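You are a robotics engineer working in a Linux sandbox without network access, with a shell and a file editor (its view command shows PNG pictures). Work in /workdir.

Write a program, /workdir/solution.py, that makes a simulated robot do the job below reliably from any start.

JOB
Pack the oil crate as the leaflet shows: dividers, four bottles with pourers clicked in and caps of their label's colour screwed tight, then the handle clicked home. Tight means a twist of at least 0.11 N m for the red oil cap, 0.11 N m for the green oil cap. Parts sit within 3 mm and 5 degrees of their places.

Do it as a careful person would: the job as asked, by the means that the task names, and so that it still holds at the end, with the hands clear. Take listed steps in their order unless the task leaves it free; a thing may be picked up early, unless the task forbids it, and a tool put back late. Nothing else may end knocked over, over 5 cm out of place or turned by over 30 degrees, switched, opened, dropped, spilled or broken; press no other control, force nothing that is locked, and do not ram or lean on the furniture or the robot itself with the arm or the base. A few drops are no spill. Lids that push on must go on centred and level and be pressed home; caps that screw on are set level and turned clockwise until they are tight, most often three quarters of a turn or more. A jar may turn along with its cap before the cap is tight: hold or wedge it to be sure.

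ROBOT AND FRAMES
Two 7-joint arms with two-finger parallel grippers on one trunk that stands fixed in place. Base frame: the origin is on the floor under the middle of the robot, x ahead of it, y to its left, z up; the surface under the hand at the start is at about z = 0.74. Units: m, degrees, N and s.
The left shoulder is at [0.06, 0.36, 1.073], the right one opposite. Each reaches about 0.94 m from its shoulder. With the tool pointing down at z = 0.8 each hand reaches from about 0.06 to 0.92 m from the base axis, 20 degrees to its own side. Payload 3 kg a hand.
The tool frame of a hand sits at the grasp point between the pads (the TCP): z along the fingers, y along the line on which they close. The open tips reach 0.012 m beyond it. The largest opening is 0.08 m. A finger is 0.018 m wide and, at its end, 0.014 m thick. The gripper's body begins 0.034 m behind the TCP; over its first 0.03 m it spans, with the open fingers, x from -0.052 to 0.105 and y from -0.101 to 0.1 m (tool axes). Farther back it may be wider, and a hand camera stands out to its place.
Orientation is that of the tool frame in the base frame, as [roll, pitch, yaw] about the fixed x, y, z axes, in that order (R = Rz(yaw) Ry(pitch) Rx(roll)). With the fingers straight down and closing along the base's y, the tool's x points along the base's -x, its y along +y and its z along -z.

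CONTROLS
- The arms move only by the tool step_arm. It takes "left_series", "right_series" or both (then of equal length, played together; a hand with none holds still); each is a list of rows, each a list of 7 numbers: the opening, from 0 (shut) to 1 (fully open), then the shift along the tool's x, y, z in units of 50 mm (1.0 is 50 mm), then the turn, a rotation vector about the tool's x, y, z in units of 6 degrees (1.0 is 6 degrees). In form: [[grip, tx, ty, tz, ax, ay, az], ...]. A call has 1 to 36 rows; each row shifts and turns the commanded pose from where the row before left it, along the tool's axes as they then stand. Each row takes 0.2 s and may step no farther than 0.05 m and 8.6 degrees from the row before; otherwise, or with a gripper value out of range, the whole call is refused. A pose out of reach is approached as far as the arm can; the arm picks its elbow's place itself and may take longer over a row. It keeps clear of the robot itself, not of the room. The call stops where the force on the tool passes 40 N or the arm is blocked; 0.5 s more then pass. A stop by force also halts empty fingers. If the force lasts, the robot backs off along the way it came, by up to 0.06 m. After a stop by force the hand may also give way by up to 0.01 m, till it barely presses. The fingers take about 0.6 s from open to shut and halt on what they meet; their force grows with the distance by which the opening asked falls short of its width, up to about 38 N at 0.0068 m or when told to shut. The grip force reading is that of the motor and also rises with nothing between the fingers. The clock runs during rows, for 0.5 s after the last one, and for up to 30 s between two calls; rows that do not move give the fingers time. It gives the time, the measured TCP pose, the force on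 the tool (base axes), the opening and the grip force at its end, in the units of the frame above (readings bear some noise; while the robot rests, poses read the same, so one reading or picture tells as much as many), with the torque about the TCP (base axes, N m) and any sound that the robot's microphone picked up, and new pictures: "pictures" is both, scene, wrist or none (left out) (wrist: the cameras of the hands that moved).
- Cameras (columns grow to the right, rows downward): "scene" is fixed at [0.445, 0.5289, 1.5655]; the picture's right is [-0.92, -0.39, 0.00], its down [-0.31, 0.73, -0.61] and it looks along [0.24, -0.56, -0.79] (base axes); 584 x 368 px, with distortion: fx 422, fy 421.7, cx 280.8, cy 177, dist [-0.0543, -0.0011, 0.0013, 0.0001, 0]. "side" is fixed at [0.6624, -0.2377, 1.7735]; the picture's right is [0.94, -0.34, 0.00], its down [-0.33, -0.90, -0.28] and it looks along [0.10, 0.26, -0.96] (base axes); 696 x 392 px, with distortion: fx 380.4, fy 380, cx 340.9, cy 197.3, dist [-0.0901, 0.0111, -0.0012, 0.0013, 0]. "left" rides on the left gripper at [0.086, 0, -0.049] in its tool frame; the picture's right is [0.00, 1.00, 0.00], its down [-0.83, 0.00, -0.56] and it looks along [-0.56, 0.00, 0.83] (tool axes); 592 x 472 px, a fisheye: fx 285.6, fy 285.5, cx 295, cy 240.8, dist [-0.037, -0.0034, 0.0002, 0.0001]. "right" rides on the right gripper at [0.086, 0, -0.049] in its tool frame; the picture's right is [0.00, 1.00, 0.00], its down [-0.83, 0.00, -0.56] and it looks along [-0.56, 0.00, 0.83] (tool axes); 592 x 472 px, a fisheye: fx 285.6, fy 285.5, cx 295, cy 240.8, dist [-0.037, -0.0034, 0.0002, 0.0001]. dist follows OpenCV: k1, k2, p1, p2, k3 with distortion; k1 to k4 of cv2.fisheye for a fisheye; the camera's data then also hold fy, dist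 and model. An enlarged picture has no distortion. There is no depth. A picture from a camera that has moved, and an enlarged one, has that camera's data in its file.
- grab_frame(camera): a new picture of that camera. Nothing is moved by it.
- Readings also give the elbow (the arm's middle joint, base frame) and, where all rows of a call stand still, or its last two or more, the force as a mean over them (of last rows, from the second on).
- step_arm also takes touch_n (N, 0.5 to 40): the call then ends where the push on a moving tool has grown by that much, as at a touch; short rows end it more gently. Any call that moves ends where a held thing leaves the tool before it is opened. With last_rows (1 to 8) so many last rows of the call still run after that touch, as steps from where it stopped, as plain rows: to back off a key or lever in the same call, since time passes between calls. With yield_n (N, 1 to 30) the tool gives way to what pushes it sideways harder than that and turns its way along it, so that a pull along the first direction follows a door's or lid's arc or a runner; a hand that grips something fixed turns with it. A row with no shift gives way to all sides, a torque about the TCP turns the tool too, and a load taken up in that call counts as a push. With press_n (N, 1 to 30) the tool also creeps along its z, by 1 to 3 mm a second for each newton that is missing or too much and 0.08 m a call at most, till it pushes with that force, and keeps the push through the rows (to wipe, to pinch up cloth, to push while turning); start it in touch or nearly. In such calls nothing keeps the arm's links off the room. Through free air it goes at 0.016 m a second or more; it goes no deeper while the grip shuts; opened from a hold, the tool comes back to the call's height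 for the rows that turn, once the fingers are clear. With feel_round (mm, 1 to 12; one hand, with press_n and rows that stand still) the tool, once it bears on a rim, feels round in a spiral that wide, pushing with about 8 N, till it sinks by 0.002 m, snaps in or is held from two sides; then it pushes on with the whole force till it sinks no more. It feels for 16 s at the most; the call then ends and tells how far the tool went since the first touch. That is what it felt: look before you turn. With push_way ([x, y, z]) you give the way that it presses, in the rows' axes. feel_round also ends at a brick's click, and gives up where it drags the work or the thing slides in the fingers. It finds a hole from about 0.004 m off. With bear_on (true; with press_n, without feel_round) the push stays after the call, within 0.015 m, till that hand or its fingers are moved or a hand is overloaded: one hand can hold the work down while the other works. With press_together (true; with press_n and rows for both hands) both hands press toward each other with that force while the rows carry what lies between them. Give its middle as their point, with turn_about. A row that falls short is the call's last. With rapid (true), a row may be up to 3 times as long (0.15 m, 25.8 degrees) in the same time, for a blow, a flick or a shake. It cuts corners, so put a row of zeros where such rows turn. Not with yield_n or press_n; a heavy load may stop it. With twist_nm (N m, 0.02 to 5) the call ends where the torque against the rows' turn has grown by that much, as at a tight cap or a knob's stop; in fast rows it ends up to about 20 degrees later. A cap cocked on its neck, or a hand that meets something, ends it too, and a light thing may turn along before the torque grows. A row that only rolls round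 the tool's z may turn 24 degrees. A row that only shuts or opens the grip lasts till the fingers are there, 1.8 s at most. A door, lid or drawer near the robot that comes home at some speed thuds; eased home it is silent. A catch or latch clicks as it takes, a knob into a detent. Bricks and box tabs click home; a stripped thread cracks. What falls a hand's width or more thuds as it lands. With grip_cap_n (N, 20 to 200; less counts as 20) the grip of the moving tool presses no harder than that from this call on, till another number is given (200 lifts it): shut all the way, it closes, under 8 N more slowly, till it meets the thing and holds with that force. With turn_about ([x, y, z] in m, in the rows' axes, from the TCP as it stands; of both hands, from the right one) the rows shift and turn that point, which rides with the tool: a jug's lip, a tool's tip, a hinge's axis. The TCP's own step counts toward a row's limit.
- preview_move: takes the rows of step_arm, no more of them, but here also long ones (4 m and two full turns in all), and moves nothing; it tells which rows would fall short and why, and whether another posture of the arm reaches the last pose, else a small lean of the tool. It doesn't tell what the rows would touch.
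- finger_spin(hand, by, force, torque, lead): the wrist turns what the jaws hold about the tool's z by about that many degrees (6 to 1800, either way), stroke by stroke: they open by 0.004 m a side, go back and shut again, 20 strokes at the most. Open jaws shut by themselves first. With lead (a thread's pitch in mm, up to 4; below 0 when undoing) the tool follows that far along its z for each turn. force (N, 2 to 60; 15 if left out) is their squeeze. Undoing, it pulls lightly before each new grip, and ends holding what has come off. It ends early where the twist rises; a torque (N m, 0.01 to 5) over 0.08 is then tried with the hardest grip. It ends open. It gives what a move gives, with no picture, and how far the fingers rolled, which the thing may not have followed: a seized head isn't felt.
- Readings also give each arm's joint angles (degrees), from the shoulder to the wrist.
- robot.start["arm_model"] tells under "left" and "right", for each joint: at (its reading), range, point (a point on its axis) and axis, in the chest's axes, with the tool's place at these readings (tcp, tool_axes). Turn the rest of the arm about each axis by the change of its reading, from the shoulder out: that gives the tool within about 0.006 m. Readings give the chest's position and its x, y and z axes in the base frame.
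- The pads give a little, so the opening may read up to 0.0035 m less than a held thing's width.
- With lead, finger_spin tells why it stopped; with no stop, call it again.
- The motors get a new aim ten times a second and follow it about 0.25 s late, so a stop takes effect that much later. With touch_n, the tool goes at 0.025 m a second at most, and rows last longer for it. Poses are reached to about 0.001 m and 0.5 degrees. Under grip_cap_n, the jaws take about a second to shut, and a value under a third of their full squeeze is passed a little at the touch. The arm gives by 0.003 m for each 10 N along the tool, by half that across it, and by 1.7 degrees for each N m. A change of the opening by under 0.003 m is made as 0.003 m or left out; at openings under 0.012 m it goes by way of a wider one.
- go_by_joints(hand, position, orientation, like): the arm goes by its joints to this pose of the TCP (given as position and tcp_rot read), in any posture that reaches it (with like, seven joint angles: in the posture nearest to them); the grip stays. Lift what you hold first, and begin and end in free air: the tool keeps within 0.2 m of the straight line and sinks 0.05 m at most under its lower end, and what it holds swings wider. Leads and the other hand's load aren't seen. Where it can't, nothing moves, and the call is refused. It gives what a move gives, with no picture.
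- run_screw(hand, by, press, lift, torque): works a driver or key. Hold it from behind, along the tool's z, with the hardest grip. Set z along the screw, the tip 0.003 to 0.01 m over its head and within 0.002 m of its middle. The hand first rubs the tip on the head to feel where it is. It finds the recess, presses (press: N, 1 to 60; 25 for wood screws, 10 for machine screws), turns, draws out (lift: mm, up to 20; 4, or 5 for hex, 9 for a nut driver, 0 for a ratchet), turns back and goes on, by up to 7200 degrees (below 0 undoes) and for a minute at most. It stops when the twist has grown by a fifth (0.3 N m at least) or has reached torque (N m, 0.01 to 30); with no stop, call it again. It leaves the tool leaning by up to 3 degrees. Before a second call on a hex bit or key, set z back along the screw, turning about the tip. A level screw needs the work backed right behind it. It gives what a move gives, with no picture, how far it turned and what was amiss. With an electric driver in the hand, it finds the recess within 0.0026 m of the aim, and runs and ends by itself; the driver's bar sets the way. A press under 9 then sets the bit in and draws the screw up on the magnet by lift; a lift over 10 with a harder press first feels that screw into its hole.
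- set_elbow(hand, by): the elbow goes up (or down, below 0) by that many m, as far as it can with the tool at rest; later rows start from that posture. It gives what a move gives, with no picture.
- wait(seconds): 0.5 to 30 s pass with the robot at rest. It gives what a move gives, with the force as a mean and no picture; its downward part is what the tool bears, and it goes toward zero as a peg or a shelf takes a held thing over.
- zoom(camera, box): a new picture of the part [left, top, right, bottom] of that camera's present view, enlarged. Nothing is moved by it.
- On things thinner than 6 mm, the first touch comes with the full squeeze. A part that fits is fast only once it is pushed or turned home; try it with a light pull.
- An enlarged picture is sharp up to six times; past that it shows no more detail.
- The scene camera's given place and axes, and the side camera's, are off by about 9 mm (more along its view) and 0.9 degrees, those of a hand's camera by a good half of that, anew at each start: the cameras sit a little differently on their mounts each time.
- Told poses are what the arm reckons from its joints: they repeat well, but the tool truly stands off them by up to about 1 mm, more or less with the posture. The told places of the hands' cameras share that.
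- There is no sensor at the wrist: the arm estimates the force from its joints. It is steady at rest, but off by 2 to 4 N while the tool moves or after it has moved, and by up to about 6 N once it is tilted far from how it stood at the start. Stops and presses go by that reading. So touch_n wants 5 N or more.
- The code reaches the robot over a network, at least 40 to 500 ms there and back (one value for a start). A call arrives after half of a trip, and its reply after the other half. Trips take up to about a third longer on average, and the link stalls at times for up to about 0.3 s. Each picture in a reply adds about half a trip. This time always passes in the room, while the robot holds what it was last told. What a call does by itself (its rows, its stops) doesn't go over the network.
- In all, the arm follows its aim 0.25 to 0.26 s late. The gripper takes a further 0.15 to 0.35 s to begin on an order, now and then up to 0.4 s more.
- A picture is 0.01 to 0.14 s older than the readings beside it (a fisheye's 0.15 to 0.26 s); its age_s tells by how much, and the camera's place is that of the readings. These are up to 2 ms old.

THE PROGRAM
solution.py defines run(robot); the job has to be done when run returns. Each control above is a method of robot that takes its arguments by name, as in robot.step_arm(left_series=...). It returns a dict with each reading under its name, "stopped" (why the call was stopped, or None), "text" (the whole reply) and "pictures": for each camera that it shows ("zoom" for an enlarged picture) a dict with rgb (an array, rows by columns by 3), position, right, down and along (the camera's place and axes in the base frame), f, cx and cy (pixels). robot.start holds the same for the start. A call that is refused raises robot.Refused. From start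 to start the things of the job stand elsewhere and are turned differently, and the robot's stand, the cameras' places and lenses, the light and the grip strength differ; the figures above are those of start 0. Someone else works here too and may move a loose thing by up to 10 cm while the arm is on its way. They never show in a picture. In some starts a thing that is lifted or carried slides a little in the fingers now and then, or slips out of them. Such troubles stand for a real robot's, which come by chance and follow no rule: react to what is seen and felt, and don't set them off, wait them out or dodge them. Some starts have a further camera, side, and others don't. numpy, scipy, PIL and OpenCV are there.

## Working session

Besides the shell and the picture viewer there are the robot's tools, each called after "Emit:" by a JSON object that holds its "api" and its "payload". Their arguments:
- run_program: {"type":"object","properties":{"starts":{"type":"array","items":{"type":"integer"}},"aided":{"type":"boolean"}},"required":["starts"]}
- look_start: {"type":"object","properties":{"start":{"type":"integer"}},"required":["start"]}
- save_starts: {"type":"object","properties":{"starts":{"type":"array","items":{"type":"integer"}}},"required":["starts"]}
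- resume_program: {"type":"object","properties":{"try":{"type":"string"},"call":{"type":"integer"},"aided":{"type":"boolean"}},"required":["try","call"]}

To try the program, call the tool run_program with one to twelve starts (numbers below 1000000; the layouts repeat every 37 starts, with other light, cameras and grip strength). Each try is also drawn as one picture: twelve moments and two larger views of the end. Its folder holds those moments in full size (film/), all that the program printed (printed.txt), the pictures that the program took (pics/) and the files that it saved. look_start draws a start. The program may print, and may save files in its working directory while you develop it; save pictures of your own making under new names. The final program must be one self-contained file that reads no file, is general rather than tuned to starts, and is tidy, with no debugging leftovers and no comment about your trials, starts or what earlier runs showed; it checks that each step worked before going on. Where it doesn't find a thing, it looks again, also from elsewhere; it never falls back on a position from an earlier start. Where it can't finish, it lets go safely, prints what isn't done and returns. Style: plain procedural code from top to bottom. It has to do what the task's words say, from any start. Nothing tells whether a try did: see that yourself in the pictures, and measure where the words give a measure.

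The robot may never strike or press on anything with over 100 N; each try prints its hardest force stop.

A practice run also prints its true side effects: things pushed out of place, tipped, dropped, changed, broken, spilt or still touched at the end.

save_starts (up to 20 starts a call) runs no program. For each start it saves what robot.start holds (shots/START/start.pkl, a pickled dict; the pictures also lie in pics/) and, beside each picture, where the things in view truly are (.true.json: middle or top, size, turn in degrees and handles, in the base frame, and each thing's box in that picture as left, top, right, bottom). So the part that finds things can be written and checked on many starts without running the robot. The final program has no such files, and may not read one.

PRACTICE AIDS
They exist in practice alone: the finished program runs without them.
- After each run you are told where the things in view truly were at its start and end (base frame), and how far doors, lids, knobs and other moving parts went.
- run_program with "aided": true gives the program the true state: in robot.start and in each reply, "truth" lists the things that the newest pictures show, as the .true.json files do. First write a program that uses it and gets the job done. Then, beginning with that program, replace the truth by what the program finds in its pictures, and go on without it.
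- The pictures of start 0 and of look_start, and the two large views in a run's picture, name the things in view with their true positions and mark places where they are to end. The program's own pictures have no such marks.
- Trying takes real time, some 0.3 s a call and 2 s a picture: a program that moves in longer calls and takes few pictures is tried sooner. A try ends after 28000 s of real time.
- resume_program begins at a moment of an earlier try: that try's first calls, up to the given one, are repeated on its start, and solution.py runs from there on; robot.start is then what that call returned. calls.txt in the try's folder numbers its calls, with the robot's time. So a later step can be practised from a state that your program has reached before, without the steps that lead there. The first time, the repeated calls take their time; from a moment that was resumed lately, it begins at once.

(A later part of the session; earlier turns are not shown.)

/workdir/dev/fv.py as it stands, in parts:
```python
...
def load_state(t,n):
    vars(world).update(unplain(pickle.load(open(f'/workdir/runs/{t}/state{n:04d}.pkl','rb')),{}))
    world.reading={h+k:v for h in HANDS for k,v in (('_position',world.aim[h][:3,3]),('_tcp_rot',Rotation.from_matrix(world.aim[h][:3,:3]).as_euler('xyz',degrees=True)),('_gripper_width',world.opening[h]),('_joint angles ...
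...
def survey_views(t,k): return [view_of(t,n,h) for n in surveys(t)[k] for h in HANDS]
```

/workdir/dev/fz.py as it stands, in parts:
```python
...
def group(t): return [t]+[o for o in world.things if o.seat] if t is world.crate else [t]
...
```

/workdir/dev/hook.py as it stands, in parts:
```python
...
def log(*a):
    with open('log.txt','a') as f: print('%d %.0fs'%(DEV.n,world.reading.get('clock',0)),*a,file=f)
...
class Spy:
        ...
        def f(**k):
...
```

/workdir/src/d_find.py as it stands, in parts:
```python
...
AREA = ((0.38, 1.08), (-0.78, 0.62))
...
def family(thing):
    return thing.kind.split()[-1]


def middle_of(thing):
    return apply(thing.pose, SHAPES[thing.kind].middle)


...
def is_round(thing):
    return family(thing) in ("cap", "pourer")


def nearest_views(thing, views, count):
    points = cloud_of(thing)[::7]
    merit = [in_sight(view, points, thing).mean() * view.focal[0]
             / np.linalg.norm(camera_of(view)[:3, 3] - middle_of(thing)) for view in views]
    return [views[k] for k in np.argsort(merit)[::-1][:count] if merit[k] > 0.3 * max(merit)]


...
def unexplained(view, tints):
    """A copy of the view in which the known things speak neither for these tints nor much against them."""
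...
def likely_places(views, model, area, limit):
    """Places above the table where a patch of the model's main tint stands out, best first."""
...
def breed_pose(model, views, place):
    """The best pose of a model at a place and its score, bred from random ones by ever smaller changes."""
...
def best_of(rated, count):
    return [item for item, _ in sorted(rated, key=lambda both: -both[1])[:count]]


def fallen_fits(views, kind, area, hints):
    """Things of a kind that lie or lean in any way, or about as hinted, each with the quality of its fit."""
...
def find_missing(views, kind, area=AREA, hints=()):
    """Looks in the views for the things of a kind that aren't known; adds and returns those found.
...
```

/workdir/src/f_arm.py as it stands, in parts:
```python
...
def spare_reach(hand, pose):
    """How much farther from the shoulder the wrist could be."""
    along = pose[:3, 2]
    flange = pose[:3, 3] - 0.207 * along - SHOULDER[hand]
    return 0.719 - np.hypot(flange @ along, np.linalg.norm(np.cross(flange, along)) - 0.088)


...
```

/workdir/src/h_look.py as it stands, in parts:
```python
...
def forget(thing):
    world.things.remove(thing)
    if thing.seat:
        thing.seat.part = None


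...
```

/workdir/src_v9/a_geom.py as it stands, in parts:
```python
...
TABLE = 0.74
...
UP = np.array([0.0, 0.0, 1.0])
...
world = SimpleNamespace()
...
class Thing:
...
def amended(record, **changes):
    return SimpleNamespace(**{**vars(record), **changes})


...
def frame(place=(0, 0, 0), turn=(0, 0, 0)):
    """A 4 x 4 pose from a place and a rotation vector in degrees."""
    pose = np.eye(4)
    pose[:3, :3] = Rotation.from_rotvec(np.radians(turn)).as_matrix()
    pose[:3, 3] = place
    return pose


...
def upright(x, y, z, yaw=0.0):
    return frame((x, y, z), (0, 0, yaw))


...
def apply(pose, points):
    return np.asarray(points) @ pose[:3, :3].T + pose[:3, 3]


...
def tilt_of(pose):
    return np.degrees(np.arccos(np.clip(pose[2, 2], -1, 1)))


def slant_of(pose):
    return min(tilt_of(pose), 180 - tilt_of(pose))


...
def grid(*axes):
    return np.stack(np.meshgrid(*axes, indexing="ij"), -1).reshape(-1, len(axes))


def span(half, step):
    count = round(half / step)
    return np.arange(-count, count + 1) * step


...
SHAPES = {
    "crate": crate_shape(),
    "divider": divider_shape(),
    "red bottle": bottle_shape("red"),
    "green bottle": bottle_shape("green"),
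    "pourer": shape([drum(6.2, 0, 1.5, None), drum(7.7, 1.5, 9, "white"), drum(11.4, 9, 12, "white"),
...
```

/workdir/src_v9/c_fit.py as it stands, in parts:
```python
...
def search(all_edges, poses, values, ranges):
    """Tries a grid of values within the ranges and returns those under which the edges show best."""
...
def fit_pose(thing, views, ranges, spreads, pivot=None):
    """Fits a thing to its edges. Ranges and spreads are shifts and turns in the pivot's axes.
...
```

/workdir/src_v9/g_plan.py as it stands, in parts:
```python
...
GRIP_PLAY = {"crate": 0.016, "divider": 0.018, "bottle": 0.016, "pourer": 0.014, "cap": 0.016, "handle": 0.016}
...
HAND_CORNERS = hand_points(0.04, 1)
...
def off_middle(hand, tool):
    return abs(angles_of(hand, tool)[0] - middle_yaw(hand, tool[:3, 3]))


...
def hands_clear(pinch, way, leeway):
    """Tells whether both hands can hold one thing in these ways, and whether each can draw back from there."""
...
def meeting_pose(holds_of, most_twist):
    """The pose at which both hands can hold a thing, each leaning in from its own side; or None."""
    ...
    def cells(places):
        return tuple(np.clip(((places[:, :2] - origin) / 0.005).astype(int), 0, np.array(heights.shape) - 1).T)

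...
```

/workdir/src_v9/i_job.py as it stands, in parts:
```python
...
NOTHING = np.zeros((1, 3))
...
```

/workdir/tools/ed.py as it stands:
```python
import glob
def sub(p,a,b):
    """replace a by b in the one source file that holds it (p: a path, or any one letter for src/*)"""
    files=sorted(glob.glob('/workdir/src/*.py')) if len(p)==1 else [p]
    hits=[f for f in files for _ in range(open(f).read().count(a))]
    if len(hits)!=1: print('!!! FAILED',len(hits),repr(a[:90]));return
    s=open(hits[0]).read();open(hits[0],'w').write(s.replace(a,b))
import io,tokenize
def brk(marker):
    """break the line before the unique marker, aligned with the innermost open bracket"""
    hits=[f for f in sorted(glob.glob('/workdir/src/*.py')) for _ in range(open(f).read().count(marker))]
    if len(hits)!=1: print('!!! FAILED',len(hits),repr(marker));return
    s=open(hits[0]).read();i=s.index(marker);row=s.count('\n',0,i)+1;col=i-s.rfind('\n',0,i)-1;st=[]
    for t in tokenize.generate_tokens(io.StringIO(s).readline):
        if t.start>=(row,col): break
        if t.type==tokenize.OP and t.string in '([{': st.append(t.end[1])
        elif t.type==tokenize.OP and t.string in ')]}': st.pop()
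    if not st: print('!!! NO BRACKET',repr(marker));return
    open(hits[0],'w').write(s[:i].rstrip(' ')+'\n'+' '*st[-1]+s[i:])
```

View /workdir/view/a.png

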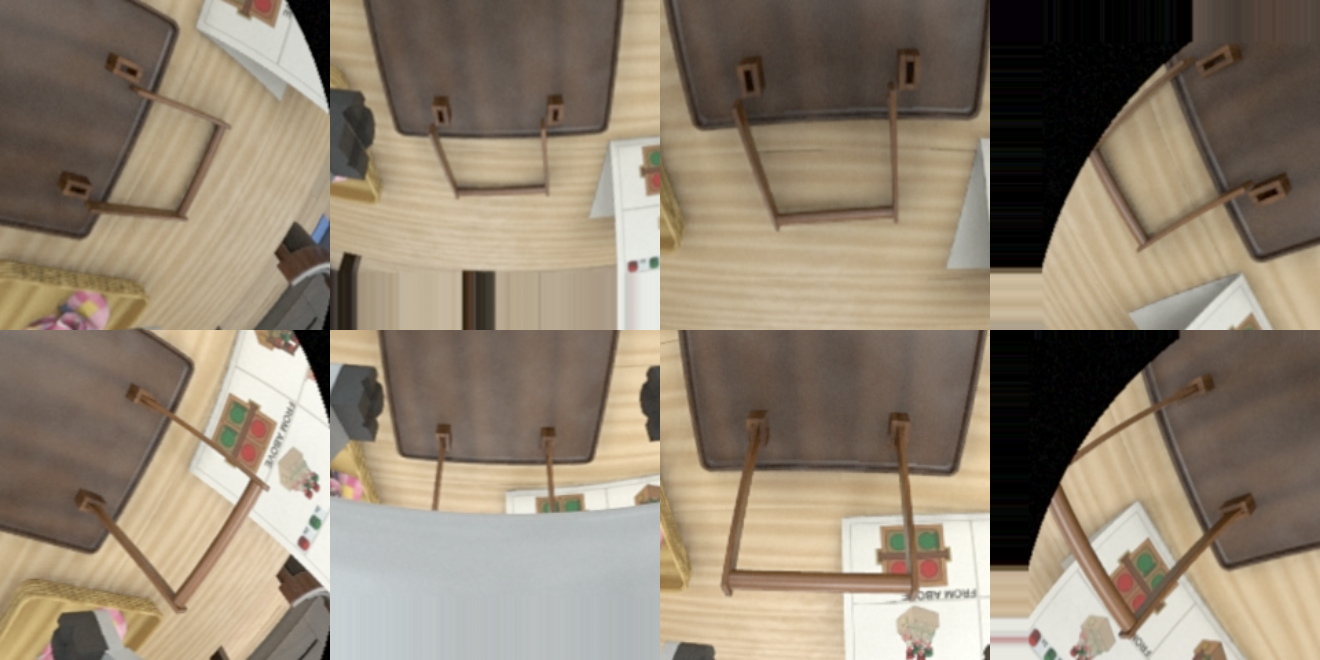

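```bash
cd /workdir/dev; export OMP_NUM_THREADS=1; cat > t58.py <<'EOF'
from fv import *
import re,base
def ff(thing,views,seq):
    for ranges in seq:
        pivot = thing.pose @ frame(SHAPES[thing.kind].middle)
        thing.pose, quality, count = fit_pose(thing, views, ranges, (0.005, 0.005, 0.005, 5, 5, 5), pivot)
    return quality * min(1, count / 30) - 0.06
A=[(.005,.005,.005,0,0,0),(0,0,0,8,8,12),(0,)*6]
B=[(.016,.016,.016,0,0,0),(0,0,0,8,8,12),(0,)*6]
C=[(.016,.016,.016,0,0,0),(0,0,0,14,8,12),(.008,.008,.008,0,0,0),(0,0,0,8,8,8),(0,)*6]
for s,k,p in [((158,2,(.926,-.354,.758)),(159,2,(.885,-.339,.83)))[int(sys.argv[1])]]:
    t='061_start%d'%s
    L=open(f'/workdir/runs/{t}/log.txt').read()
    n=int(re.search(r'(\d+) \d+s FORCED',L).group(1))
    st=max(k for k in [int(f[-8:-4]) for f in glob.glob(f'/workdir/runs/{t}/state*')] if k<=n)
    load_state(t,st);h=[x for x in world.things if x.kind=='handle'][0];forget(h);vs=survey_views(t,k)
    model=SHAPES['handle'];masked=[unexplained(v,{'walnut'}) for v in vs]
    places=list(likely_places(masked,model,AREA,8));print(np.array(places).round(2).tolist())
    bred=[breed_pose(model, nearest_views(Thing('handle', frame(pl - model.middle)), masked, 5) or masked, pl) for pl in places+[middle_of(h)+.02*UP]]
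    for pose,sc in bred+[(h.pose,0)]:
        out=[]
        if np.linalg.norm(apply(pose,model.middle)-p)<.08:
          for seq in A,B,C:
            x=Thing('handle',pose);q=ff(x,nearest_views(x,vs,5),seq);out.append((round(float(q),2),middle_of(x).round(3).tolist(),round(tilt_of(x.pose))))
        print(s,round(float(sc),2),apply(pose,model.middle).round(3),round(tilt_of(pose)),out)
EOF
(timeout 500 python t58.py 0 > /tmp/o1 2>&1 & timeout 500 python t58.py 1 > /tmp/o2 2>&1; wait); cat /tmp/o1 /tmp/o2
```

```text
[[0.84, -0.41, 0.74], [0.38, -0.4, 0.86], [0.93, 0.01, 0.76], [0.81, -0.53, 0.76], [0.38, -0.5, 0.86], [0.38, -0.57, 0.86], [1.0, -0.4, 0.74], [0.9, -0.52, 0.76]]
158 0.31 [ 0.888 -0.357  0.773] 82 [(0.34, [0.894, -0.356, 0.764], 82), (0.35, [0.913, -0.355, 0.761], 81), (0.44, [0.928, -0.354, 0.756], 83)]
158 0.25 [ 0.396 -0.397  0.868] 122 []
158 0.21 [ 0.882 -0.04   0.822] 134 []
158 0.29 [ 0.853 -0.572  0.773] 103 []
158 0.23 [ 0.332 -0.51   0.898] 75 []
158 0.33 [ 0.383 -0.62   0.835] 56 []
158 0.27 [ 0.94  -0.389  0.811] 121 [(0.27, [0.944, -0.393, 0.806], 118), (0.26, [0.949, -0.399, 0.801], 116), (0.28, [0.949, -0.399, 0.8], 116)]
158 0.31 [ 0.928 -0.482  0.756] 92 []
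158 0.29 [ 0.88  -0.351  0.79 ] 60 [(0.23, [0.883, -0.352, 0.776], 58), (0.34, [0.887, -0.354, 0.765], 72), (0.34, [0.887, -0.354, 0.765], 73)]
158 0.0 [ 0.833 -0.346  0.825] 0 []
[[0.99, -0.12, 0.76], [0.38, 0.23, 0.86], [0.87, -0.27, 0.76], [0.86, -0.4, 0.74], [0.86, -0.54, 0.74], [0.38, -0.59, 0.86], [0.95, -0.41, 0.86], [0.38, -0.33, 0.86]]
159 0.2 [ 0.953 -0.177  0.808] 123 []
159 0.14 [0.379 0.193 0.811] 129 []
159 0.26 [ 0.873 -0.314  0.844] 123 [(0.23, [0.873, -0.319, 0.843], 122), (0.22, [0.875, -0.323, 0.842], 122), (0.23, [0.874, -0.323, 0.841], 121)]
159 0.29 [ 0.875 -0.347  0.836] 109 [(0.35, [0.878, -0.347, 0.838], 106), (0.34, [0.877, -0.346, 0.839], 107), (0.34, [0.879, -0.347, 0.838], 106)]
159 0.35 [ 0.887 -0.594  0.772] 102 []
159 0.57 [ 0.392 -0.65   0.823] 57 []
159 0.36 [ 0.978 -0.459  0.838] 55 []
159 0.27 [ 0.374 -0.374  0.83 ] 86 []
159 0.37 [ 0.894 -0.34   0.864] 168 [(0.32, [0.892, -0.34, 0.866], 164), (0.37, [0.889, -0.339, 0.853], 165), (0.4, [0.886, -0.339, 0.844], 164)]
159 0.0 [ 0.865 -0.339  0.825] 0 [(0.44, [0.877, -0.338, 0.819], 11), (0.57, [0.884, -0.338, 0.836], 15), (0.61, [0.884, -0.339, 0.835], 16)]
```

```bash
cd /workdir; PYTHONPATH=tools python - <<'EOF'
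from ed import sub
sub('d','''    spin = 0 if is_round(thing) else 1
    for ranges in ((0.005, 0.005, 0.005, 0, 0, 0), (0, 0, 0, 8, 8, 12 * spin), (0,) * 6):
''','''    spin = 0 if is_round(thing) else 1
    wide = [(0.016, 0.016, 0.016, 0, 0, 0), (0, 0, 0, 14, 8, 12)] if thing.kind == "handle" else []
    for ranges in wide + [(0.005, 0.005, 0.005, 0, 0, 0), (0, 0, 0, 8, 8, 12 * spin), (0,) * 6]:
''')
sub('d','''        near = np.linalg.norm(cells - cells[top], axis=2) < (0.03 if kind in ("crate", "handle", "divider") else 0.016)
''','''        near = np.linalg.norm(cells - cells[top], axis=2) < {"handle": 0.06, "crate": 0.03, "divider": 0.03}.get(kind, 0.016)
''')
sub('d','''        near = np.linalg.norm(cells - cells[top], axis=2) < {"handle": 0.06, "crate": 0.03, "divider": 0.03}.get(kind, 0.016)
''','''        near = np.linalg.norm(cells - cells[top], axis=2) < one_place
''')
sub('d','''    for _ in range(limit):
        overall =''','''    one_place = {"handle": 0.06, "crate": 0.03, "divider": 0.03}.get(kind, 0.016)
    for _ in range(limit):
        overall =''')
sub('d','''        near_misses = [(thing.pose, quality) for thing, quality in fits if thing and thing not in world.things]
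        fits += fallen_fits(views, kind, area, best_of(near_misses, 3))
''','''        near_misses = [(thing.pose, quality) for thing, quality in fits if thing and thing not in world.things]
        fits += fallen_fits(views, kind, area, [*hints, *best_of(near_misses, 3)])
''')
sub('g','''    return not is_round(thing) and slant_of(thing.pose) > 20
''','''    return not is_round(thing) and (slant_of if thing.kind == "divider" else tilt_of)(thing.pose) > 20
''')
sub('g','''                 for leg, side, along in grid((-0.06325, 0.06325), (90, -90), span(0.03, 0.015))]
''','''                 for leg, side, along in grid((-0.06325, 0.06325), (90, -90), span(0.03, 0.015))]
        sites += [(frame((leg * 0.06325, 0, along), (0, leg * turn, 0)), 0.018) for leg in (1, -1)
                  for along, turn in ((0.08, 90), (0.05, 90), (0.02, 90), (0.02, 127), (0.02, 135))]
''')
sub('g','''def meeting_pose(holds_of, most_twist):''','''def meeting_pose(thing, holds_of, most_twist, most_lean):''')
sub('g','''    for yaw in sorted(span(40, 20), key=abs):
        pose = upright(min(tray[0, 3] for tray in world.trays) - 0.06, 0, 1.02, yaw) @ vee
        if all(off_middle(hand, pose @ hold) < most_twist and spare_reach(hand, pose @ hold) > 0.02
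               and tilt_of(pose @ hold) > 130 for hand, hold in holds_of.items()):
''','''    points = np.vstack([SHAPES[thing.kind].cloud, apply(left, HAND_CORNERS), apply(right, HAND_CORNERS)])
    height = max(1.02, TABLE + 0.19 - apply(vee, points)[:, 2].min())
    for yaw in sorted(span(40, 20), key=abs):
        pose = upright(min(tray[0, 3] for tray in world.trays) - 0.06, 0, height, yaw) @ vee
        if all(off_middle(hand, pose @ hold) < most_twist and spare_reach(hand, pose @ hold) > 0.02
               and tilt_of(pose @ hold) > 180 - most_lean for hand, hold in holds_of.items()):
''')
sub('g','''        for most_twist, pinch in product((110, 135), first_steps):
            meeting = meeting_pose({giver: pinch.hold, hand: way.hold}, most_twist)
            if meeting is not None and hands_clear(pinch, way, GRIP_PLAY[family(thing)]):
                cost = 4 + pinch.cost + way.cost + 4 * (most_twist > 110)
                options.append(amended(way, cost=cost, hand=hand, thing=thing, pick=pinch.pick,
                                       blockers=pinch.blockers, passing=pinch, meeting=meeting))
''','''        for (strain, most_twist, most_lean), pinch in product(((4, 110, 50), (8, 135, 50), (16, 135, 70)), first_steps):
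            meeting = meeting_pose(thing, {giver: pinch.hold, hand: way.hold}, most_twist, most_lean)
            if meeting is not None and hands_clear(pinch, way, GRIP_PLAY[family(thing)]):
                options.append(amended(way, cost=strain + pinch.cost + way.cost, hand=hand, thing=thing,
                                       pick=pinch.pick, blockers=pinch.blockers, passing=pinch, meeting=meeting))
''')
sub('f','''                if thing is not world.crate:
                    forget(thing)
                raise''','''                if thing is not world.crate:
                    forget(thing)
                    world.dropped.append(Thing(thing.kind, thing.origin))
                raise''')
sub('h','''        find_missing(views, kind, hints=[thing.pose for thing in unsure if thing.kind == kind])
''','''        find_missing(views, kind, hints=[thing.pose for thing in unsure + world.dropped[-1:] if thing.kind == kind])
''')
sub('i','''    world.fixtures, world.tray_drawn, world.failed_picks = NOTHING, False, []
''','''    world.fixtures, world.tray_drawn, world.failed_picks, world.dropped = NOTHING, False, [], []
''')
EOF
cat dev/fz.py
```

```text
"""planning fuzzer: fz.py MODE FROM TO [v]; MODE none|move|drop|crate"""
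from fv import *
import base,os
def first_states():
    S={}
    for d in sorted(glob.glob('/workdir/runs/03[1-9]_*')+glob.glob('/workdir/runs/04[0-26-9]_*')+glob.glob('/workdir/runs/0[5-9]*')):
        f=sorted(glob.glob(d+'/state*.pkl'))
        if f and int(f[0][-8:-4])<12: S[int(d.split('start')[1])%37]=(d.split('/')[-1],int(f[0][-8:-4]))
    return S
S=first_states();F=SimpleNamespace()
def sync(): world.reading={h+k:v for h in HANDS for k,v in (('_position',world.aim[h][:3,3]),('_tcp_rot',Rotation.from_matrix(world.aim[h][:3,:3]).as_euler('xyz',degrees=True)),('_gripper_width',.08),('_joint angles',[0]*7))}
def group(t): return [t]+[o for o in world.things if o.seat] if t is world.crate else [t]
def is_free(t,pose,gap):
    c=apply(pose,SHAPES[t.kind].cloud);low=c[c[:,2]<c[:,2].min()+.012]
    if room_at(low).min()<.002: return False
    o=np.vstack([cloud_of(x) for x in world.things if x not in group(t)])
    inside=abs(apply(inverse(world.crate.pose),c)[:,:2]).max(1).min()<.06 and t is not world.crate
    return cKDTree(o[:,:2]).query(c[:,:2])[0].min()>gap and not inside
def levelled(t,pose):
    c=apply(pose,SHAPES[t.kind].cloud);return shifted(pose,(level_at(c.mean(0))-c[:,2].min())*UP)
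def shove(t):
    for _ in range(40):
        m=t.pose[:3,3];p=levelled(t,frame(m+F.rng.uniform(.04,.1)*heading(F.rng.uniform(0,360)),(0,0,F.rng.uniform(-25,25)))@shifted(t.pose,-m))
        if is_free(t,p,.012): relocate(t,p);F.log.append('MOVED %s to %s'%(t.kind,middle_of(t).round(3)));return True
def drop(t,plan):
    for _ in range(200):
        a=F.rng.random();at=a*plan.pick[:3,3]+(1-a)*plan.put[:3,3]+F.rng.normal(0,.04,3)
        turns=[r[0] for r in RESTS[t.kind]]+[(180,0,0)]*('cap' in t.kind) if is_round(t) else [(90,0,0)]
        p=levelled(t,upright(*at,F.rng.uniform(0,360))@resting(t.kind,turns[F.rng.integers(len(turns))]))
        if is_free(t,p,.002): t.pose=p;F.log.append('DROPPED %s at %s tilt %.0f'%(t.kind,middle_of(t).round(3),tilt_of(p)));return True
class Again(Exception): pass
def take(plan):
    t=plan.thing;F.n+=1;h=plan.hand
    F.log.append('%s %s%s%s c%.1f'%(h[0],t.kind,'' if hasattr(plan,'seat') else ' PARK',' PASS'*bool(plan.passing),plan.cost))
    if F.n>=F.at and not F.hit:
        if F.mode=='move' and t.kind not in STANDS: F.hit=shove(t)
        elif F.mode=='crate': F.hit=shove(world.crate)
        elif F.mode=='drop' and is_round(t): F.hit=drop(t,plan)
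        elif F.mode=='big' and not is_round(t) and t is not world.crate: F.hit=drop(t,plan)
        if F.hit: raise Again()
    world.busy={h};world.aim[h]=plan.put;sync();F.cost=max(F.cost,plan.cost)
def set_down(plan):
    t=plan.thing;p=plan.target
    if is_round(t):
        ts=[r[0][1] for r in RESTS[t.kind]]+[180];tl=min(ts,key=lambda x:abs(x-tilt_of(p)-10*(tilt_of(p)<35)*0))
        p=levelled(t,upright(*apply(p,SHAPES[t.kind].middle),bearing(p[:3,2]))@resting(t.kind,(0,tl,0)))
    relocate(t,p)
def pack(plan):
    take(plan);t,s=plan.thing,plan.seat;t.seat,s.part,s.done=s,t,True;t.pose=seat_pose(s)@plan.turn
def let_go(h,t,p):
    if t is world.crate: F.log.append('DRAG %s'%(p-t.pose)[:2,3].round(2))
    relocate(t,p)
def slide(thing):
    plan=base.plan_slide(thing)
    if not plan or plan.blockers: return plan and base.clear_way(plan,plan.swept)
    F.log.append('SLIDE');thing.pose=plan.end.pose;return True
def look_over_table():
    pass
for k,v in dict(take=take,set_down=set_down,pack=pack,let_go=let_go,slide_clear=slide,can_take=lambda p:True,move=lambda *a,**k:None,look_over_table=look_over_table).items(): setattr(base,k,v)
def episode(mode,seed):
    t,n=S[sorted(S)[seed%len(S)]];load_state(t,n);world.failed_picks=[];sync()
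    for x in world.seats: x.done=getattr(x,'done',False)
    F.rng=np.random.default_rng(seed);F.mode,F.n,F.hit,F.log,F.cost=mode,0,False,[],0;F.at=F.rng.integers(1,19);res='steps';F.name=t
    for _ in range(34):
        if not open_seats(): res='ok';break
        try: base.work_on(open_seats())
        except Again: pass
        except Trouble as e: res=str(e);break
    return res
if __name__=='__main__':
    mode=sys.argv[1];bad=0;t0=time.time();seeds=range(int(sys.argv[2]),int(sys.argv[3])) if sys.argv[2].isdigit() else eval(sys.argv[2])
    for seed in seeds:
        r=episode(mode,seed);bad+=r!='ok'
        if r!='ok' or 'v' in sys.argv or F.n>26: print(seed,F.name,r,'n',F.n,'cost %.1f'%F.cost,[l for l in F.log if l[0].isupper() or 'vv' in sys.argv],flush=True)
    print('layouts',len(S),'bad',bad,'of',len(seeds),'%.0fs'%(time.time()-t0))
def draw(name):
    im=np.full((900,520,3),255,np.uint8)
    def px(p): return np.c_[(p[:,0]-.42)*1000,(.4-p[:,1])*1000].astype(int)
    for u in px(world.fixtures): cv2.circle(im,tuple(map(int,u)),1,(170,170,170),-1)
    for t in world.things:
        col={'r':(0,0,220),'g':(0,160,0),'p':(200,0,0)}.get(t.kind[0],(0,120,170))
        for s in SHAPES[t.kind].solids: cv2.polylines(im,[cv2.convexHull(px(apply(t.pose,s.corners)).astype(np.int32))],True,col,1,cv2.LINE_AA)
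    cv2.putText(im,name,(5,15),0,.5,(0,0,0));return im
```

```bash
cd /workdir && ls && wc -l src/*.py && python build.py && awk 'length > 120 {print FILENAME": "FNR}' solution.py; python /tmp/unused.py; python -c "import ast;ast.parse(open('solution.py').read())"; cat build.py
```

```text
build.py
dev
exp1.py
exp2.py
exp3.py
exp4.py
exp5.py
exp6.py
exp7.py
exp8.py
lib0.py
pics
runs
shots
solution.py
src
src_v1
src_v2
src_v3
src_v4
src_v5
src_v6
src_v7
src_v8
src_v9
start0
tools
view
   241 src/a_geom.py
    83 src/b_view.py
   254 src/c_fit.py
   331 src/d_find.py
    67 src/e_table.py
   210 src/f_arm.py
   366 src/g_plan.py
   268 src/h_look.py
   580 src/i_job.py
  2400 total
2401 lines
unused globals ['run']
dups set()
unused imports set()
move unused set() undefined {'stride', 'pictures'} shadows set()
"""build.py [dev] [stop=N] [resume=TRY:CALL] [relook] [extra files...]: concatenates src/*.py (and dev files) into solution.py"""
import glob,sys,base64
text=''.join(open(f).read() for f in sorted(glob.glob('/workdir/src/[a-z]_*.py')))
for a in sys.argv[1:]:
    if a.startswith('stop='): text+='\nSTOP_STAGE=%s\n'%a[5:]
    if a=='relook': text+='\nRELOOK=True\n'
    if a.startswith('resume='):
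        t,n=a[7:].split(':');text+='\nRESUME=(%d,%r)\n'%(int(n),base64.b64encode(open('/workdir/runs/%s/state%04d.pkl'%(t,int(n)),'rb').read()))
if 'dev' in sys.argv: text+='\n\n'+open('/workdir/dev/hook.py').read()
for f in sys.argv[1:]:
    if f.endswith('.py'): text+='\n\n'+open(f).read()
open('/workdir/solution.py','w').write(text)
compile(text,'solution.py','exec');print(len(text.split('\n')),'lines')
```

```bash
cd /workdir && diff -ru src_v9 src | grep -v '^Only' | head -600
```

```text
diff -ru src_v9/d_find.py src/d_find.py
--- src_v9/d_find.py	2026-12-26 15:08:17.659574564 +0000
+++ src/d_find.py	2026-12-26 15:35:43.274397280 +0000
@@ -10,19 +10,21 @@
     "crate": [((0, 0, 0), 180, [(0.057, "pine"), (0.05, "brass")])],
     "red bottle": [((0, 0, 0), 180, [(0.124, "glass"), (0.045, "red")])],
     "green bottle": [((0, 0, 0), 180, [(0.124, "glass"), (0.045, "green")])],
-    "handle": [((0, 0, 0), 180, [(0.15, "walnut"), (0.11, "walnut"), (0.06, "walnut")])],
+    "handle": [((0, 0, 0), 180, [(0.15, "walnut"), (0.11, "walnut"), (0.06, "walnut")]),
+               ((180, 0, 0), 180, [(0.15, "walnut"), (0.1, "walnut"), (0.01, "walnut")]),
+               ((0, 90, 0), 360, [(0.129, "walnut"), (0.08, "walnut"), (0.003, "walnut")]),
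+               ((90, 0, 0), 360, [(0.009, "walnut")])],
     "divider": [((roll, 0, 0), 180, [(0.052, "pine"), (0.035, "pine")]) for roll in (0, 180)],
     "red cap": [((0, 0, 0), 0, [(0.026, "red")]), ((0, 90, 0), 360, [(0.016, "red")])],
     "green cap": [((0, 0, 0), 0, [(0.026, "green")]), ((0, 90, 0), 360, [(0.016, "green")])],
-    "pourer": [((0, 0, 0), 0, [(0.0105, "white")]), ((0, 112, 0), 360, [(0.0105, "white")]),
-               ((0, 64, 0), 360, [(0.0105, "white")])],
+    "pourer": [((0, tilt, 0), 360 * (tilt > 0), [(0.0105, "white")]) for tilt in (0, 64, 90, 112)],
 }
 COUNTS = {"crate": 1, "red bottle": 2, "green bottle": 2, "handle": 1, "divider": 2,
           "red cap": 2, "green cap": 2, "pourer": 4}
 
 # The quality of a fit from which on a thing counts as still there, as newly found, and as needing no better fit.
 FAIR_FIT = {"crate": 0.45, "bottle": 0.33, "handle": 0.35, "divider": 0.38, "cap": 0.38, "pourer": 0.4}
-GOOD_FIT = {"crate": 0.45, "bottle": 0.35, "handle": 0.4, "divider": 0.5, "cap": 0.55, "pourer": 0.55}
+GOOD_FIT = {"crate": 0.45, "bottle": 0.35, "handle": 0.5, "divider": 0.5, "cap": 0.55, "pourer": 0.55}
 CLEAR_FIT = {"crate": 0.72, "bottle": 0.45, "handle": 0.55, "divider": 0.65, "cap": 0.7, "pourer": 0.7}
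 
 
@@ -109,12 +111,13 @@
             best = np.maximum(best, score)
         maps.append((rest, best, best_yaw))
     behind_trays = cells[..., 0] > max((tray[0, 3] + TRAY_HALF[0] + 0.01 for tray in world.trays), default=np.inf)
+    one_place = {"handle": 0.06, "crate": 0.03, "divider": 0.03}.get(kind, 0.016)
     for _ in range(limit):
         overall = np.max([best for _, best, _ in maps], axis=0)
         top = np.unravel_index((overall * np.where(behind_trays, 0.3, 1)).argmax(), overall.shape)
         if overall[top] < 0.08:
             return
-        near = np.linalg.norm(cells - cells[top], axis=2) < (0.03 if kind in ("crate", "handle", "divider") else 0.016)
+        near = np.linalg.norm(cells - cells[top], axis=2) < one_place
         poses = []
         for rest, best, best_yaw in maps:
             peak = np.unravel_index((best * near).argmax(), near.shape)
@@ -164,7 +167,7 @@
     elif slant_of(pose) > 20:
         turns = [180 * pose[2, :3]]
     else:
-        turns = [(180, 0, 0)] * (kind.split()[-1] in ("cap", "pourer"))
+        turns = [(180, 0, 0)] * (kind.split()[-1] in ("cap", "pourer", "handle"))
     return [pose] + [turned_in_place(kind, pose, turn) for turn in turns]
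 
 
@@ -259,7 +262,8 @@
 def fit_freely(thing, views):
     """Fits a thing that may lie or lean in any way; returns the quality of the fit, less a handicap."""
     spin = 0 if is_round(thing) else 1
-    for ranges in ((0.005, 0.005, 0.005, 0, 0, 0), (0, 0, 0, 8, 8, 12 * spin), (0,) * 6):
+    wide = [(0.016, 0.016, 0.016, 0, 0, 0), (0, 0, 0, 14, 8, 12)] if thing.kind == "handle" else []
+    for ranges in wide + [(0.005, 0.005, 0.005, 0, 0, 0), (0, 0, 0, 8, 8, 12 * spin), (0,) * 6]:
         pivot = thing.pose @ frame(SHAPES[thing.kind].middle)
         thing.pose, quality, count = fit_pose(thing, views, ranges, (0.005, 0.005, 0.005, 5, 5, 5 * spin), pivot)
     return quality * min(1, count / 30) - 0.06
@@ -272,16 +276,22 @@
     return points[:, 2].min() < TABLE + 0.022 or others.query(points)[0].min() < 0.008
 
 
-def fallen_fits(views, kind, area):
-    """Things of a kind that lie or lean in any way, each with the quality of its fit."""
+def best_of(rated, count):
+    return [item for item, _ in sorted(rated, key=lambda both: -both[1])[:count]]
+
+
+def fallen_fits(views, kind, area, hints):
+    """Things of a kind that lie or lean in any way, or about as hinted, each with the quality of its fit."""
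     model = SHAPES[kind]
     masked = [unexplained(view, set(model.tints) - {"any"}) for view in views]
     bred = [breed_pose(model, nearest_views(Thing(kind, frame(place - model.middle)), masked, 5) or masked, place)
             for place in likely_places(masked, model, area, 8)]
-    for pose, _ in sorted(bred, key=lambda both: -both[1])[:3]:
-        for alike in look_alikes(kind, pose) if "bottle" in kind else (pose, turned_in_place(kind, pose, (180, 0, 0))):
-            thing = Thing(kind, alike)
-            yield thing, fit_freely(thing, nearest_views(thing, views, 5)) * is_supported(thing)
+    poses = list(hints)
+    for pose in best_of(bred, 3):
+        poses += look_alikes(kind, pose) if "bottle" in kind else [pose, turned_in_place(kind, pose, (180, 0, 0))]
+    for pose in poses:
+        thing = Thing(kind, pose)
+        yield thing, fit_freely(thing, nearest_views(thing, views, 5)) * is_supported(thing)
 
 
 def area_around(place, reach):
@@ -293,9 +303,12 @@
 
 
 def accept(fits, least):
+    """Adds the best of the fits to the known things, as far as such things are missing; returns those added."""
+    known = len(world.things)
     for thing, quality in sorted(fits, key=lambda fit: -fit[1]):
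         if thing and quality > least[family(thing)] and missing_count(thing.kind) and not is_inside_another(thing):
             world.things.append(thing)
+    return world.things[known:]
 
 
 def find_missing(views, kind, area=AREA, hints=()):
@@ -312,6 +325,7 @@
     if kind.split()[-1] in ("cap", "pourer"):
         accept(fits, GOOD_FIT)
     if missing_count(kind) and kind != "crate":
-        fits += fallen_fits(views, kind, area)
+        near_misses = [(thing.pose, quality) for thing, quality in fits if thing and thing not in world.things]
+        fits += fallen_fits(views, kind, area, [*hints, *best_of(near_misses, 3)])
     accept(fits, GOOD_FIT)
     return world.things[known:]
diff -ru src_v9/f_arm.py src/f_arm.py
--- src_v9/f_arm.py	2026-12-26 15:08:17.659611490 +0000
+++ src/f_arm.py	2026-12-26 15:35:43.277264431 +0000
@@ -48,6 +48,7 @@
                 thing.holder = None
                 if thing is not world.crate:
                     forget(thing)
+                    world.dropped.append(Thing(thing.kind, thing.origin))
                 raise Trouble(f"the {thing.kind} slipped out of the {hand} hand")
     return reply
 
@@ -63,7 +64,9 @@
 
 
 def angles_of(hand, pose):
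-    lean, middle = turn_between(-UP, pose[:3, 2]), middle_yaw(hand, pose[:3, 3])
+    """Yaw and lean of a tool pose; a yaw opposite the middle one counts to the side to which the wrist is wound."""
+    wound = SIDE[hand] * (world.reading[hand + "_joint angles"][6] + 45)
+    lean, middle = turn_between(-UP, pose[:3, 2]), middle_yaw(hand, pose[:3, 3]) + 0.18 * wound
     return middle + wrap(yaw_of(frame(turn=-lean) @ pose @ FINGERS_DOWN) - middle), lean
 
 
diff -ru src_v9/g_plan.py src/g_plan.py
--- src_v9/g_plan.py	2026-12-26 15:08:17.659721381 +0000
+++ src/g_plan.py	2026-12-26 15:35:43.276845464 +0000
@@ -48,7 +48,7 @@
 
 def has_fallen(thing):
     """Tells of a big part whether it lies; it takes both hands to bring it upright."""
-    return not is_round(thing) and slant_of(thing.pose) > 20
+    return not is_round(thing) and (slant_of if thing.kind == "divider" else tilt_of)(thing.pose) > 20
 
 
 def can_park(thing):
@@ -134,6 +134,8 @@
     else:
         sites = [(frame((leg, 0, 0.08 + along), (side, 0, 0)) @ upright(0, 0, 0, 90), 0.0055)
                  for leg, side, along in grid((-0.06325, 0.06325), (90, -90), span(0.03, 0.015))]
+        sites += [(frame((leg * 0.06325, 0, along), (0, leg * turn, 0)), 0.018) for leg in (1, -1)
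+                  for along, turn in ((0.08, 90), (0.05, 90), (0.02, 90), (0.02, 127), (0.02, 135))]
         beyonds, pitches, rolls = (0, 0.005, 0.009), span(15, 15), [0]
     ways = []
     for (site, width), beyond, pitch, roll in product(sites, beyonds, pitches, rolls):
@@ -207,15 +209,17 @@
     return all(gaps_to_hand(apply(pose, points), pinch.width + leeway).min() > 0.007 for pose in apart_by)
 
 
-def meeting_pose(holds_of, most_twist):
+def meeting_pose(thing, holds_of, most_twist, most_lean):
     """The pose at which both hands can hold a thing, each leaning in from its own side; or None."""
     left, right = [holds_of[hand] for hand in HANDS]
     turn = Rotation.align_vectors([-UP, (0, -1, 0)], [left[:3, 2] + right[:3, 2], left[:3, 2] - right[:3, 2]])[0]
     vee = frame(turn=turn.as_rotvec(degrees=True)) @ frame(-(left[:3, 3] + right[:3, 3]) / 2)
+    points = np.vstack([SHAPES[thing.kind].cloud, apply(left, HAND_CORNERS), apply(right, HAND_CORNERS)])
+    height = max(1.02, TABLE + 0.19 - apply(vee, points)[:, 2].min())
     for yaw in sorted(span(40, 20), key=abs):
-        pose = upright(min(tray[0, 3] for tray in world.trays) - 0.06, 0, 1.02, yaw) @ vee
+        pose = upright(min(tray[0, 3] for tray in world.trays) - 0.06, 0, height, yaw) @ vee
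         if all(off_middle(hand, pose @ hold) < most_twist and spare_reach(hand, pose @ hold) > 0.02
-               and tilt_of(pose @ hold) > 130 for hand, hold in holds_of.items()):
+               and tilt_of(pose @ hold) > 180 - most_lean for hand, hold in holds_of.items()):
             return pose
     return None
 
@@ -225,12 +229,11 @@
     giver, options = OTHER[hand], []
     first_steps = reachable(giver, thing, pinches(thing))[:40]
     for way in [way for way in holds(thing) if way.cost < 2]:
-        for most_twist, pinch in product((110, 135), first_steps):
-            meeting = meeting_pose({giver: pinch.hold, hand: way.hold}, most_twist)
+        for (strain, most_twist, most_lean), pinch in product(((4, 110, 50), (8, 135, 50), (16, 135, 70)), first_steps):
+            meeting = meeting_pose(thing, {giver: pinch.hold, hand: way.hold}, most_twist, most_lean)
             if meeting is not None and hands_clear(pinch, way, GRIP_PLAY[family(thing)]):
-                cost = 4 + pinch.cost + way.cost + 4 * (most_twist > 110)
-                options.append(amended(way, cost=cost, hand=hand, thing=thing, pick=pinch.pick,
-                                       blockers=pinch.blockers, passing=pinch, meeting=meeting))
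+                options.append(amended(way, cost=strain + pinch.cost + way.cost, hand=hand, thing=thing,
+                                       pick=pinch.pick, blockers=pinch.blockers, passing=pinch, meeting=meeting))
                 break
     return options
 
diff -ru src_v9/h_look.py src/h_look.py
--- src_v9/h_look.py	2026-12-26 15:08:17.659659490 +0000
+++ src/h_look.py	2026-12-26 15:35:43.277655684 +0000
@@ -142,10 +142,13 @@
 
 
 def send_home(hand):
-    move(hand, *route(hand, tool_pose(HOME[hand], 0)))
-    if has_strayed(hand, 25):
+    home = tool_pose(HOME[hand], 0)
+    play({hand: rows_through(hand, route(hand, home))})
+    if has_strayed(hand, 25) and tool_of(hand)[2, 3] > 1.02:
         with suppress(world.robot.Refused):
             call("go_by_joints", hand=hand, position=list(HOME[hand]), orientation=[180, 0, 180], like=USUAL_POSTURE)
+    if not is_at(hand, home, 0.01, 5):
+        move(hand, *route(hand, home))
 
 
 def make_way_for(hand):
@@ -155,30 +158,34 @@
     world.busy = {hand}
 
 
+def close_view(hand, place, turn):
+    """A picture from as close over a place as there is room, with the wrist turned this far from its middle."""
+    poses = [within_reach(hand, tool_pose(place + rise * UP, middle_yaw(hand, place) + turn))
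+             for rise in np.arange(0.06, 0.25, 0.02)]
+    points = obstacles()[0]
+    clear = (pose for pose in poses if gaps_to_hand(apply(inverse(pose), points), FULL_OPENING).min() > 0.02)
+    return look(hand, *route(hand, next(clear, poses[-1])))
+
+
 def inspect(thing, earlier_views=()):
-    """Looks closely, from two sides, at how a thing rests near its place."""
+    """Looks closely at how a thing rests near its place: from two sides, then from others till it is made out."""
     place = middle_of(thing)
-    hand = "left" if place[1] > -0.05 else "right"
+    hand, area = "left" if place[1] > -0.05 else "right", area_around(place, 0.06 + SHAPES[thing.kind].high[2] / 2)
     make_way_for(hand)
     world.opening[hand] = FULL_OPENING
-    views = []
-    for turn in (-50, 50):
-        poses = [within_reach(hand, tool_pose(place + rise * UP, middle_yaw(hand, place) + turn))
-                 for rise in np.arange(0.06, 0.25, 0.02)]
-        ratings = [rate(hand, pose, FULL_OPENING, obstacles()) for pose in poses]
-        pose = next((pose for pose, (cost, blockers) in zip(poses, ratings) if cost < 2 and not blockers), poses[-1])
-        views.append(look(hand, *route(hand, pose)))
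+    for turns in ((-50, 50), (115, 15), (-15, -115)):
+        views = [close_view(hand, place, turn) for turn in turns]
+        forget(thing)
+        if is_round(thing):
+            found = find_missing(views, thing.kind, area)
+        else:
+            found = accept(fallen_fits([*views, *earlier_views], thing.kind, area, [thing.pose]), GOOD_FIT)
+        if found:
+            put_on_level(found[0])
+            return
+        world.things.append(thing)
     forget(thing)
-    known, area = len(world.things), area_around(place, 0.06 + SHAPES[thing.kind].high[2] / 2)
-    if is_round(thing):
-        find_missing(views, thing.kind, area)
-    else:
-        views += earlier_views
-        as_before = thing, fit_freely(thing, nearest_views(thing, views, 5))
-        accept([as_before, *fallen_fits(views, thing.kind, area)], GOOD_FIT)
-    if len(world.things) == known:
-        raise Trouble(f"the {thing.kind} can't be made out")
-    put_on_level(world.things[known])
+    raise Trouble(f"the {thing.kind} can't be made out")
 
 
 def find_in_seat(seat, views):
@@ -228,7 +235,7 @@
         if not seat.part and missing_count(seat.kind):
             find_in_seat(seat, views)
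     for kind in COUNTS:
-        find_missing(views, kind, hints=[thing.pose for thing in unsure if thing.kind == kind])
+        find_missing(views, kind, hints=[thing.pose for thing in unsure + world.dropped[-1:] if thing.kind == kind])
     tell_dividers_apart(views)
     for thing in world.things:
         if not thing.seat:
diff -ru src_v9/i_job.py src/i_job.py
--- src_v9/i_job.py	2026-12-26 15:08:17.659685153 +0000
+++ src/i_job.py	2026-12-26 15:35:43.278353014 +0000
@@ -552,7 +552,7 @@
     world.opening = {hand: FULL_OPENING for hand in HANDS}
     world.held_width, world.busy = {}, set()
     world.things, world.trays, world.stands, world.crate = [], [], [], None
-    world.fixtures, world.tray_drawn, world.failed_picks = NOTHING, False, []
+    world.fixtures, world.tray_drawn, world.failed_picks, world.dropped = NOTHING, False, [], []
     world.seats = make_seats()
 
 
```

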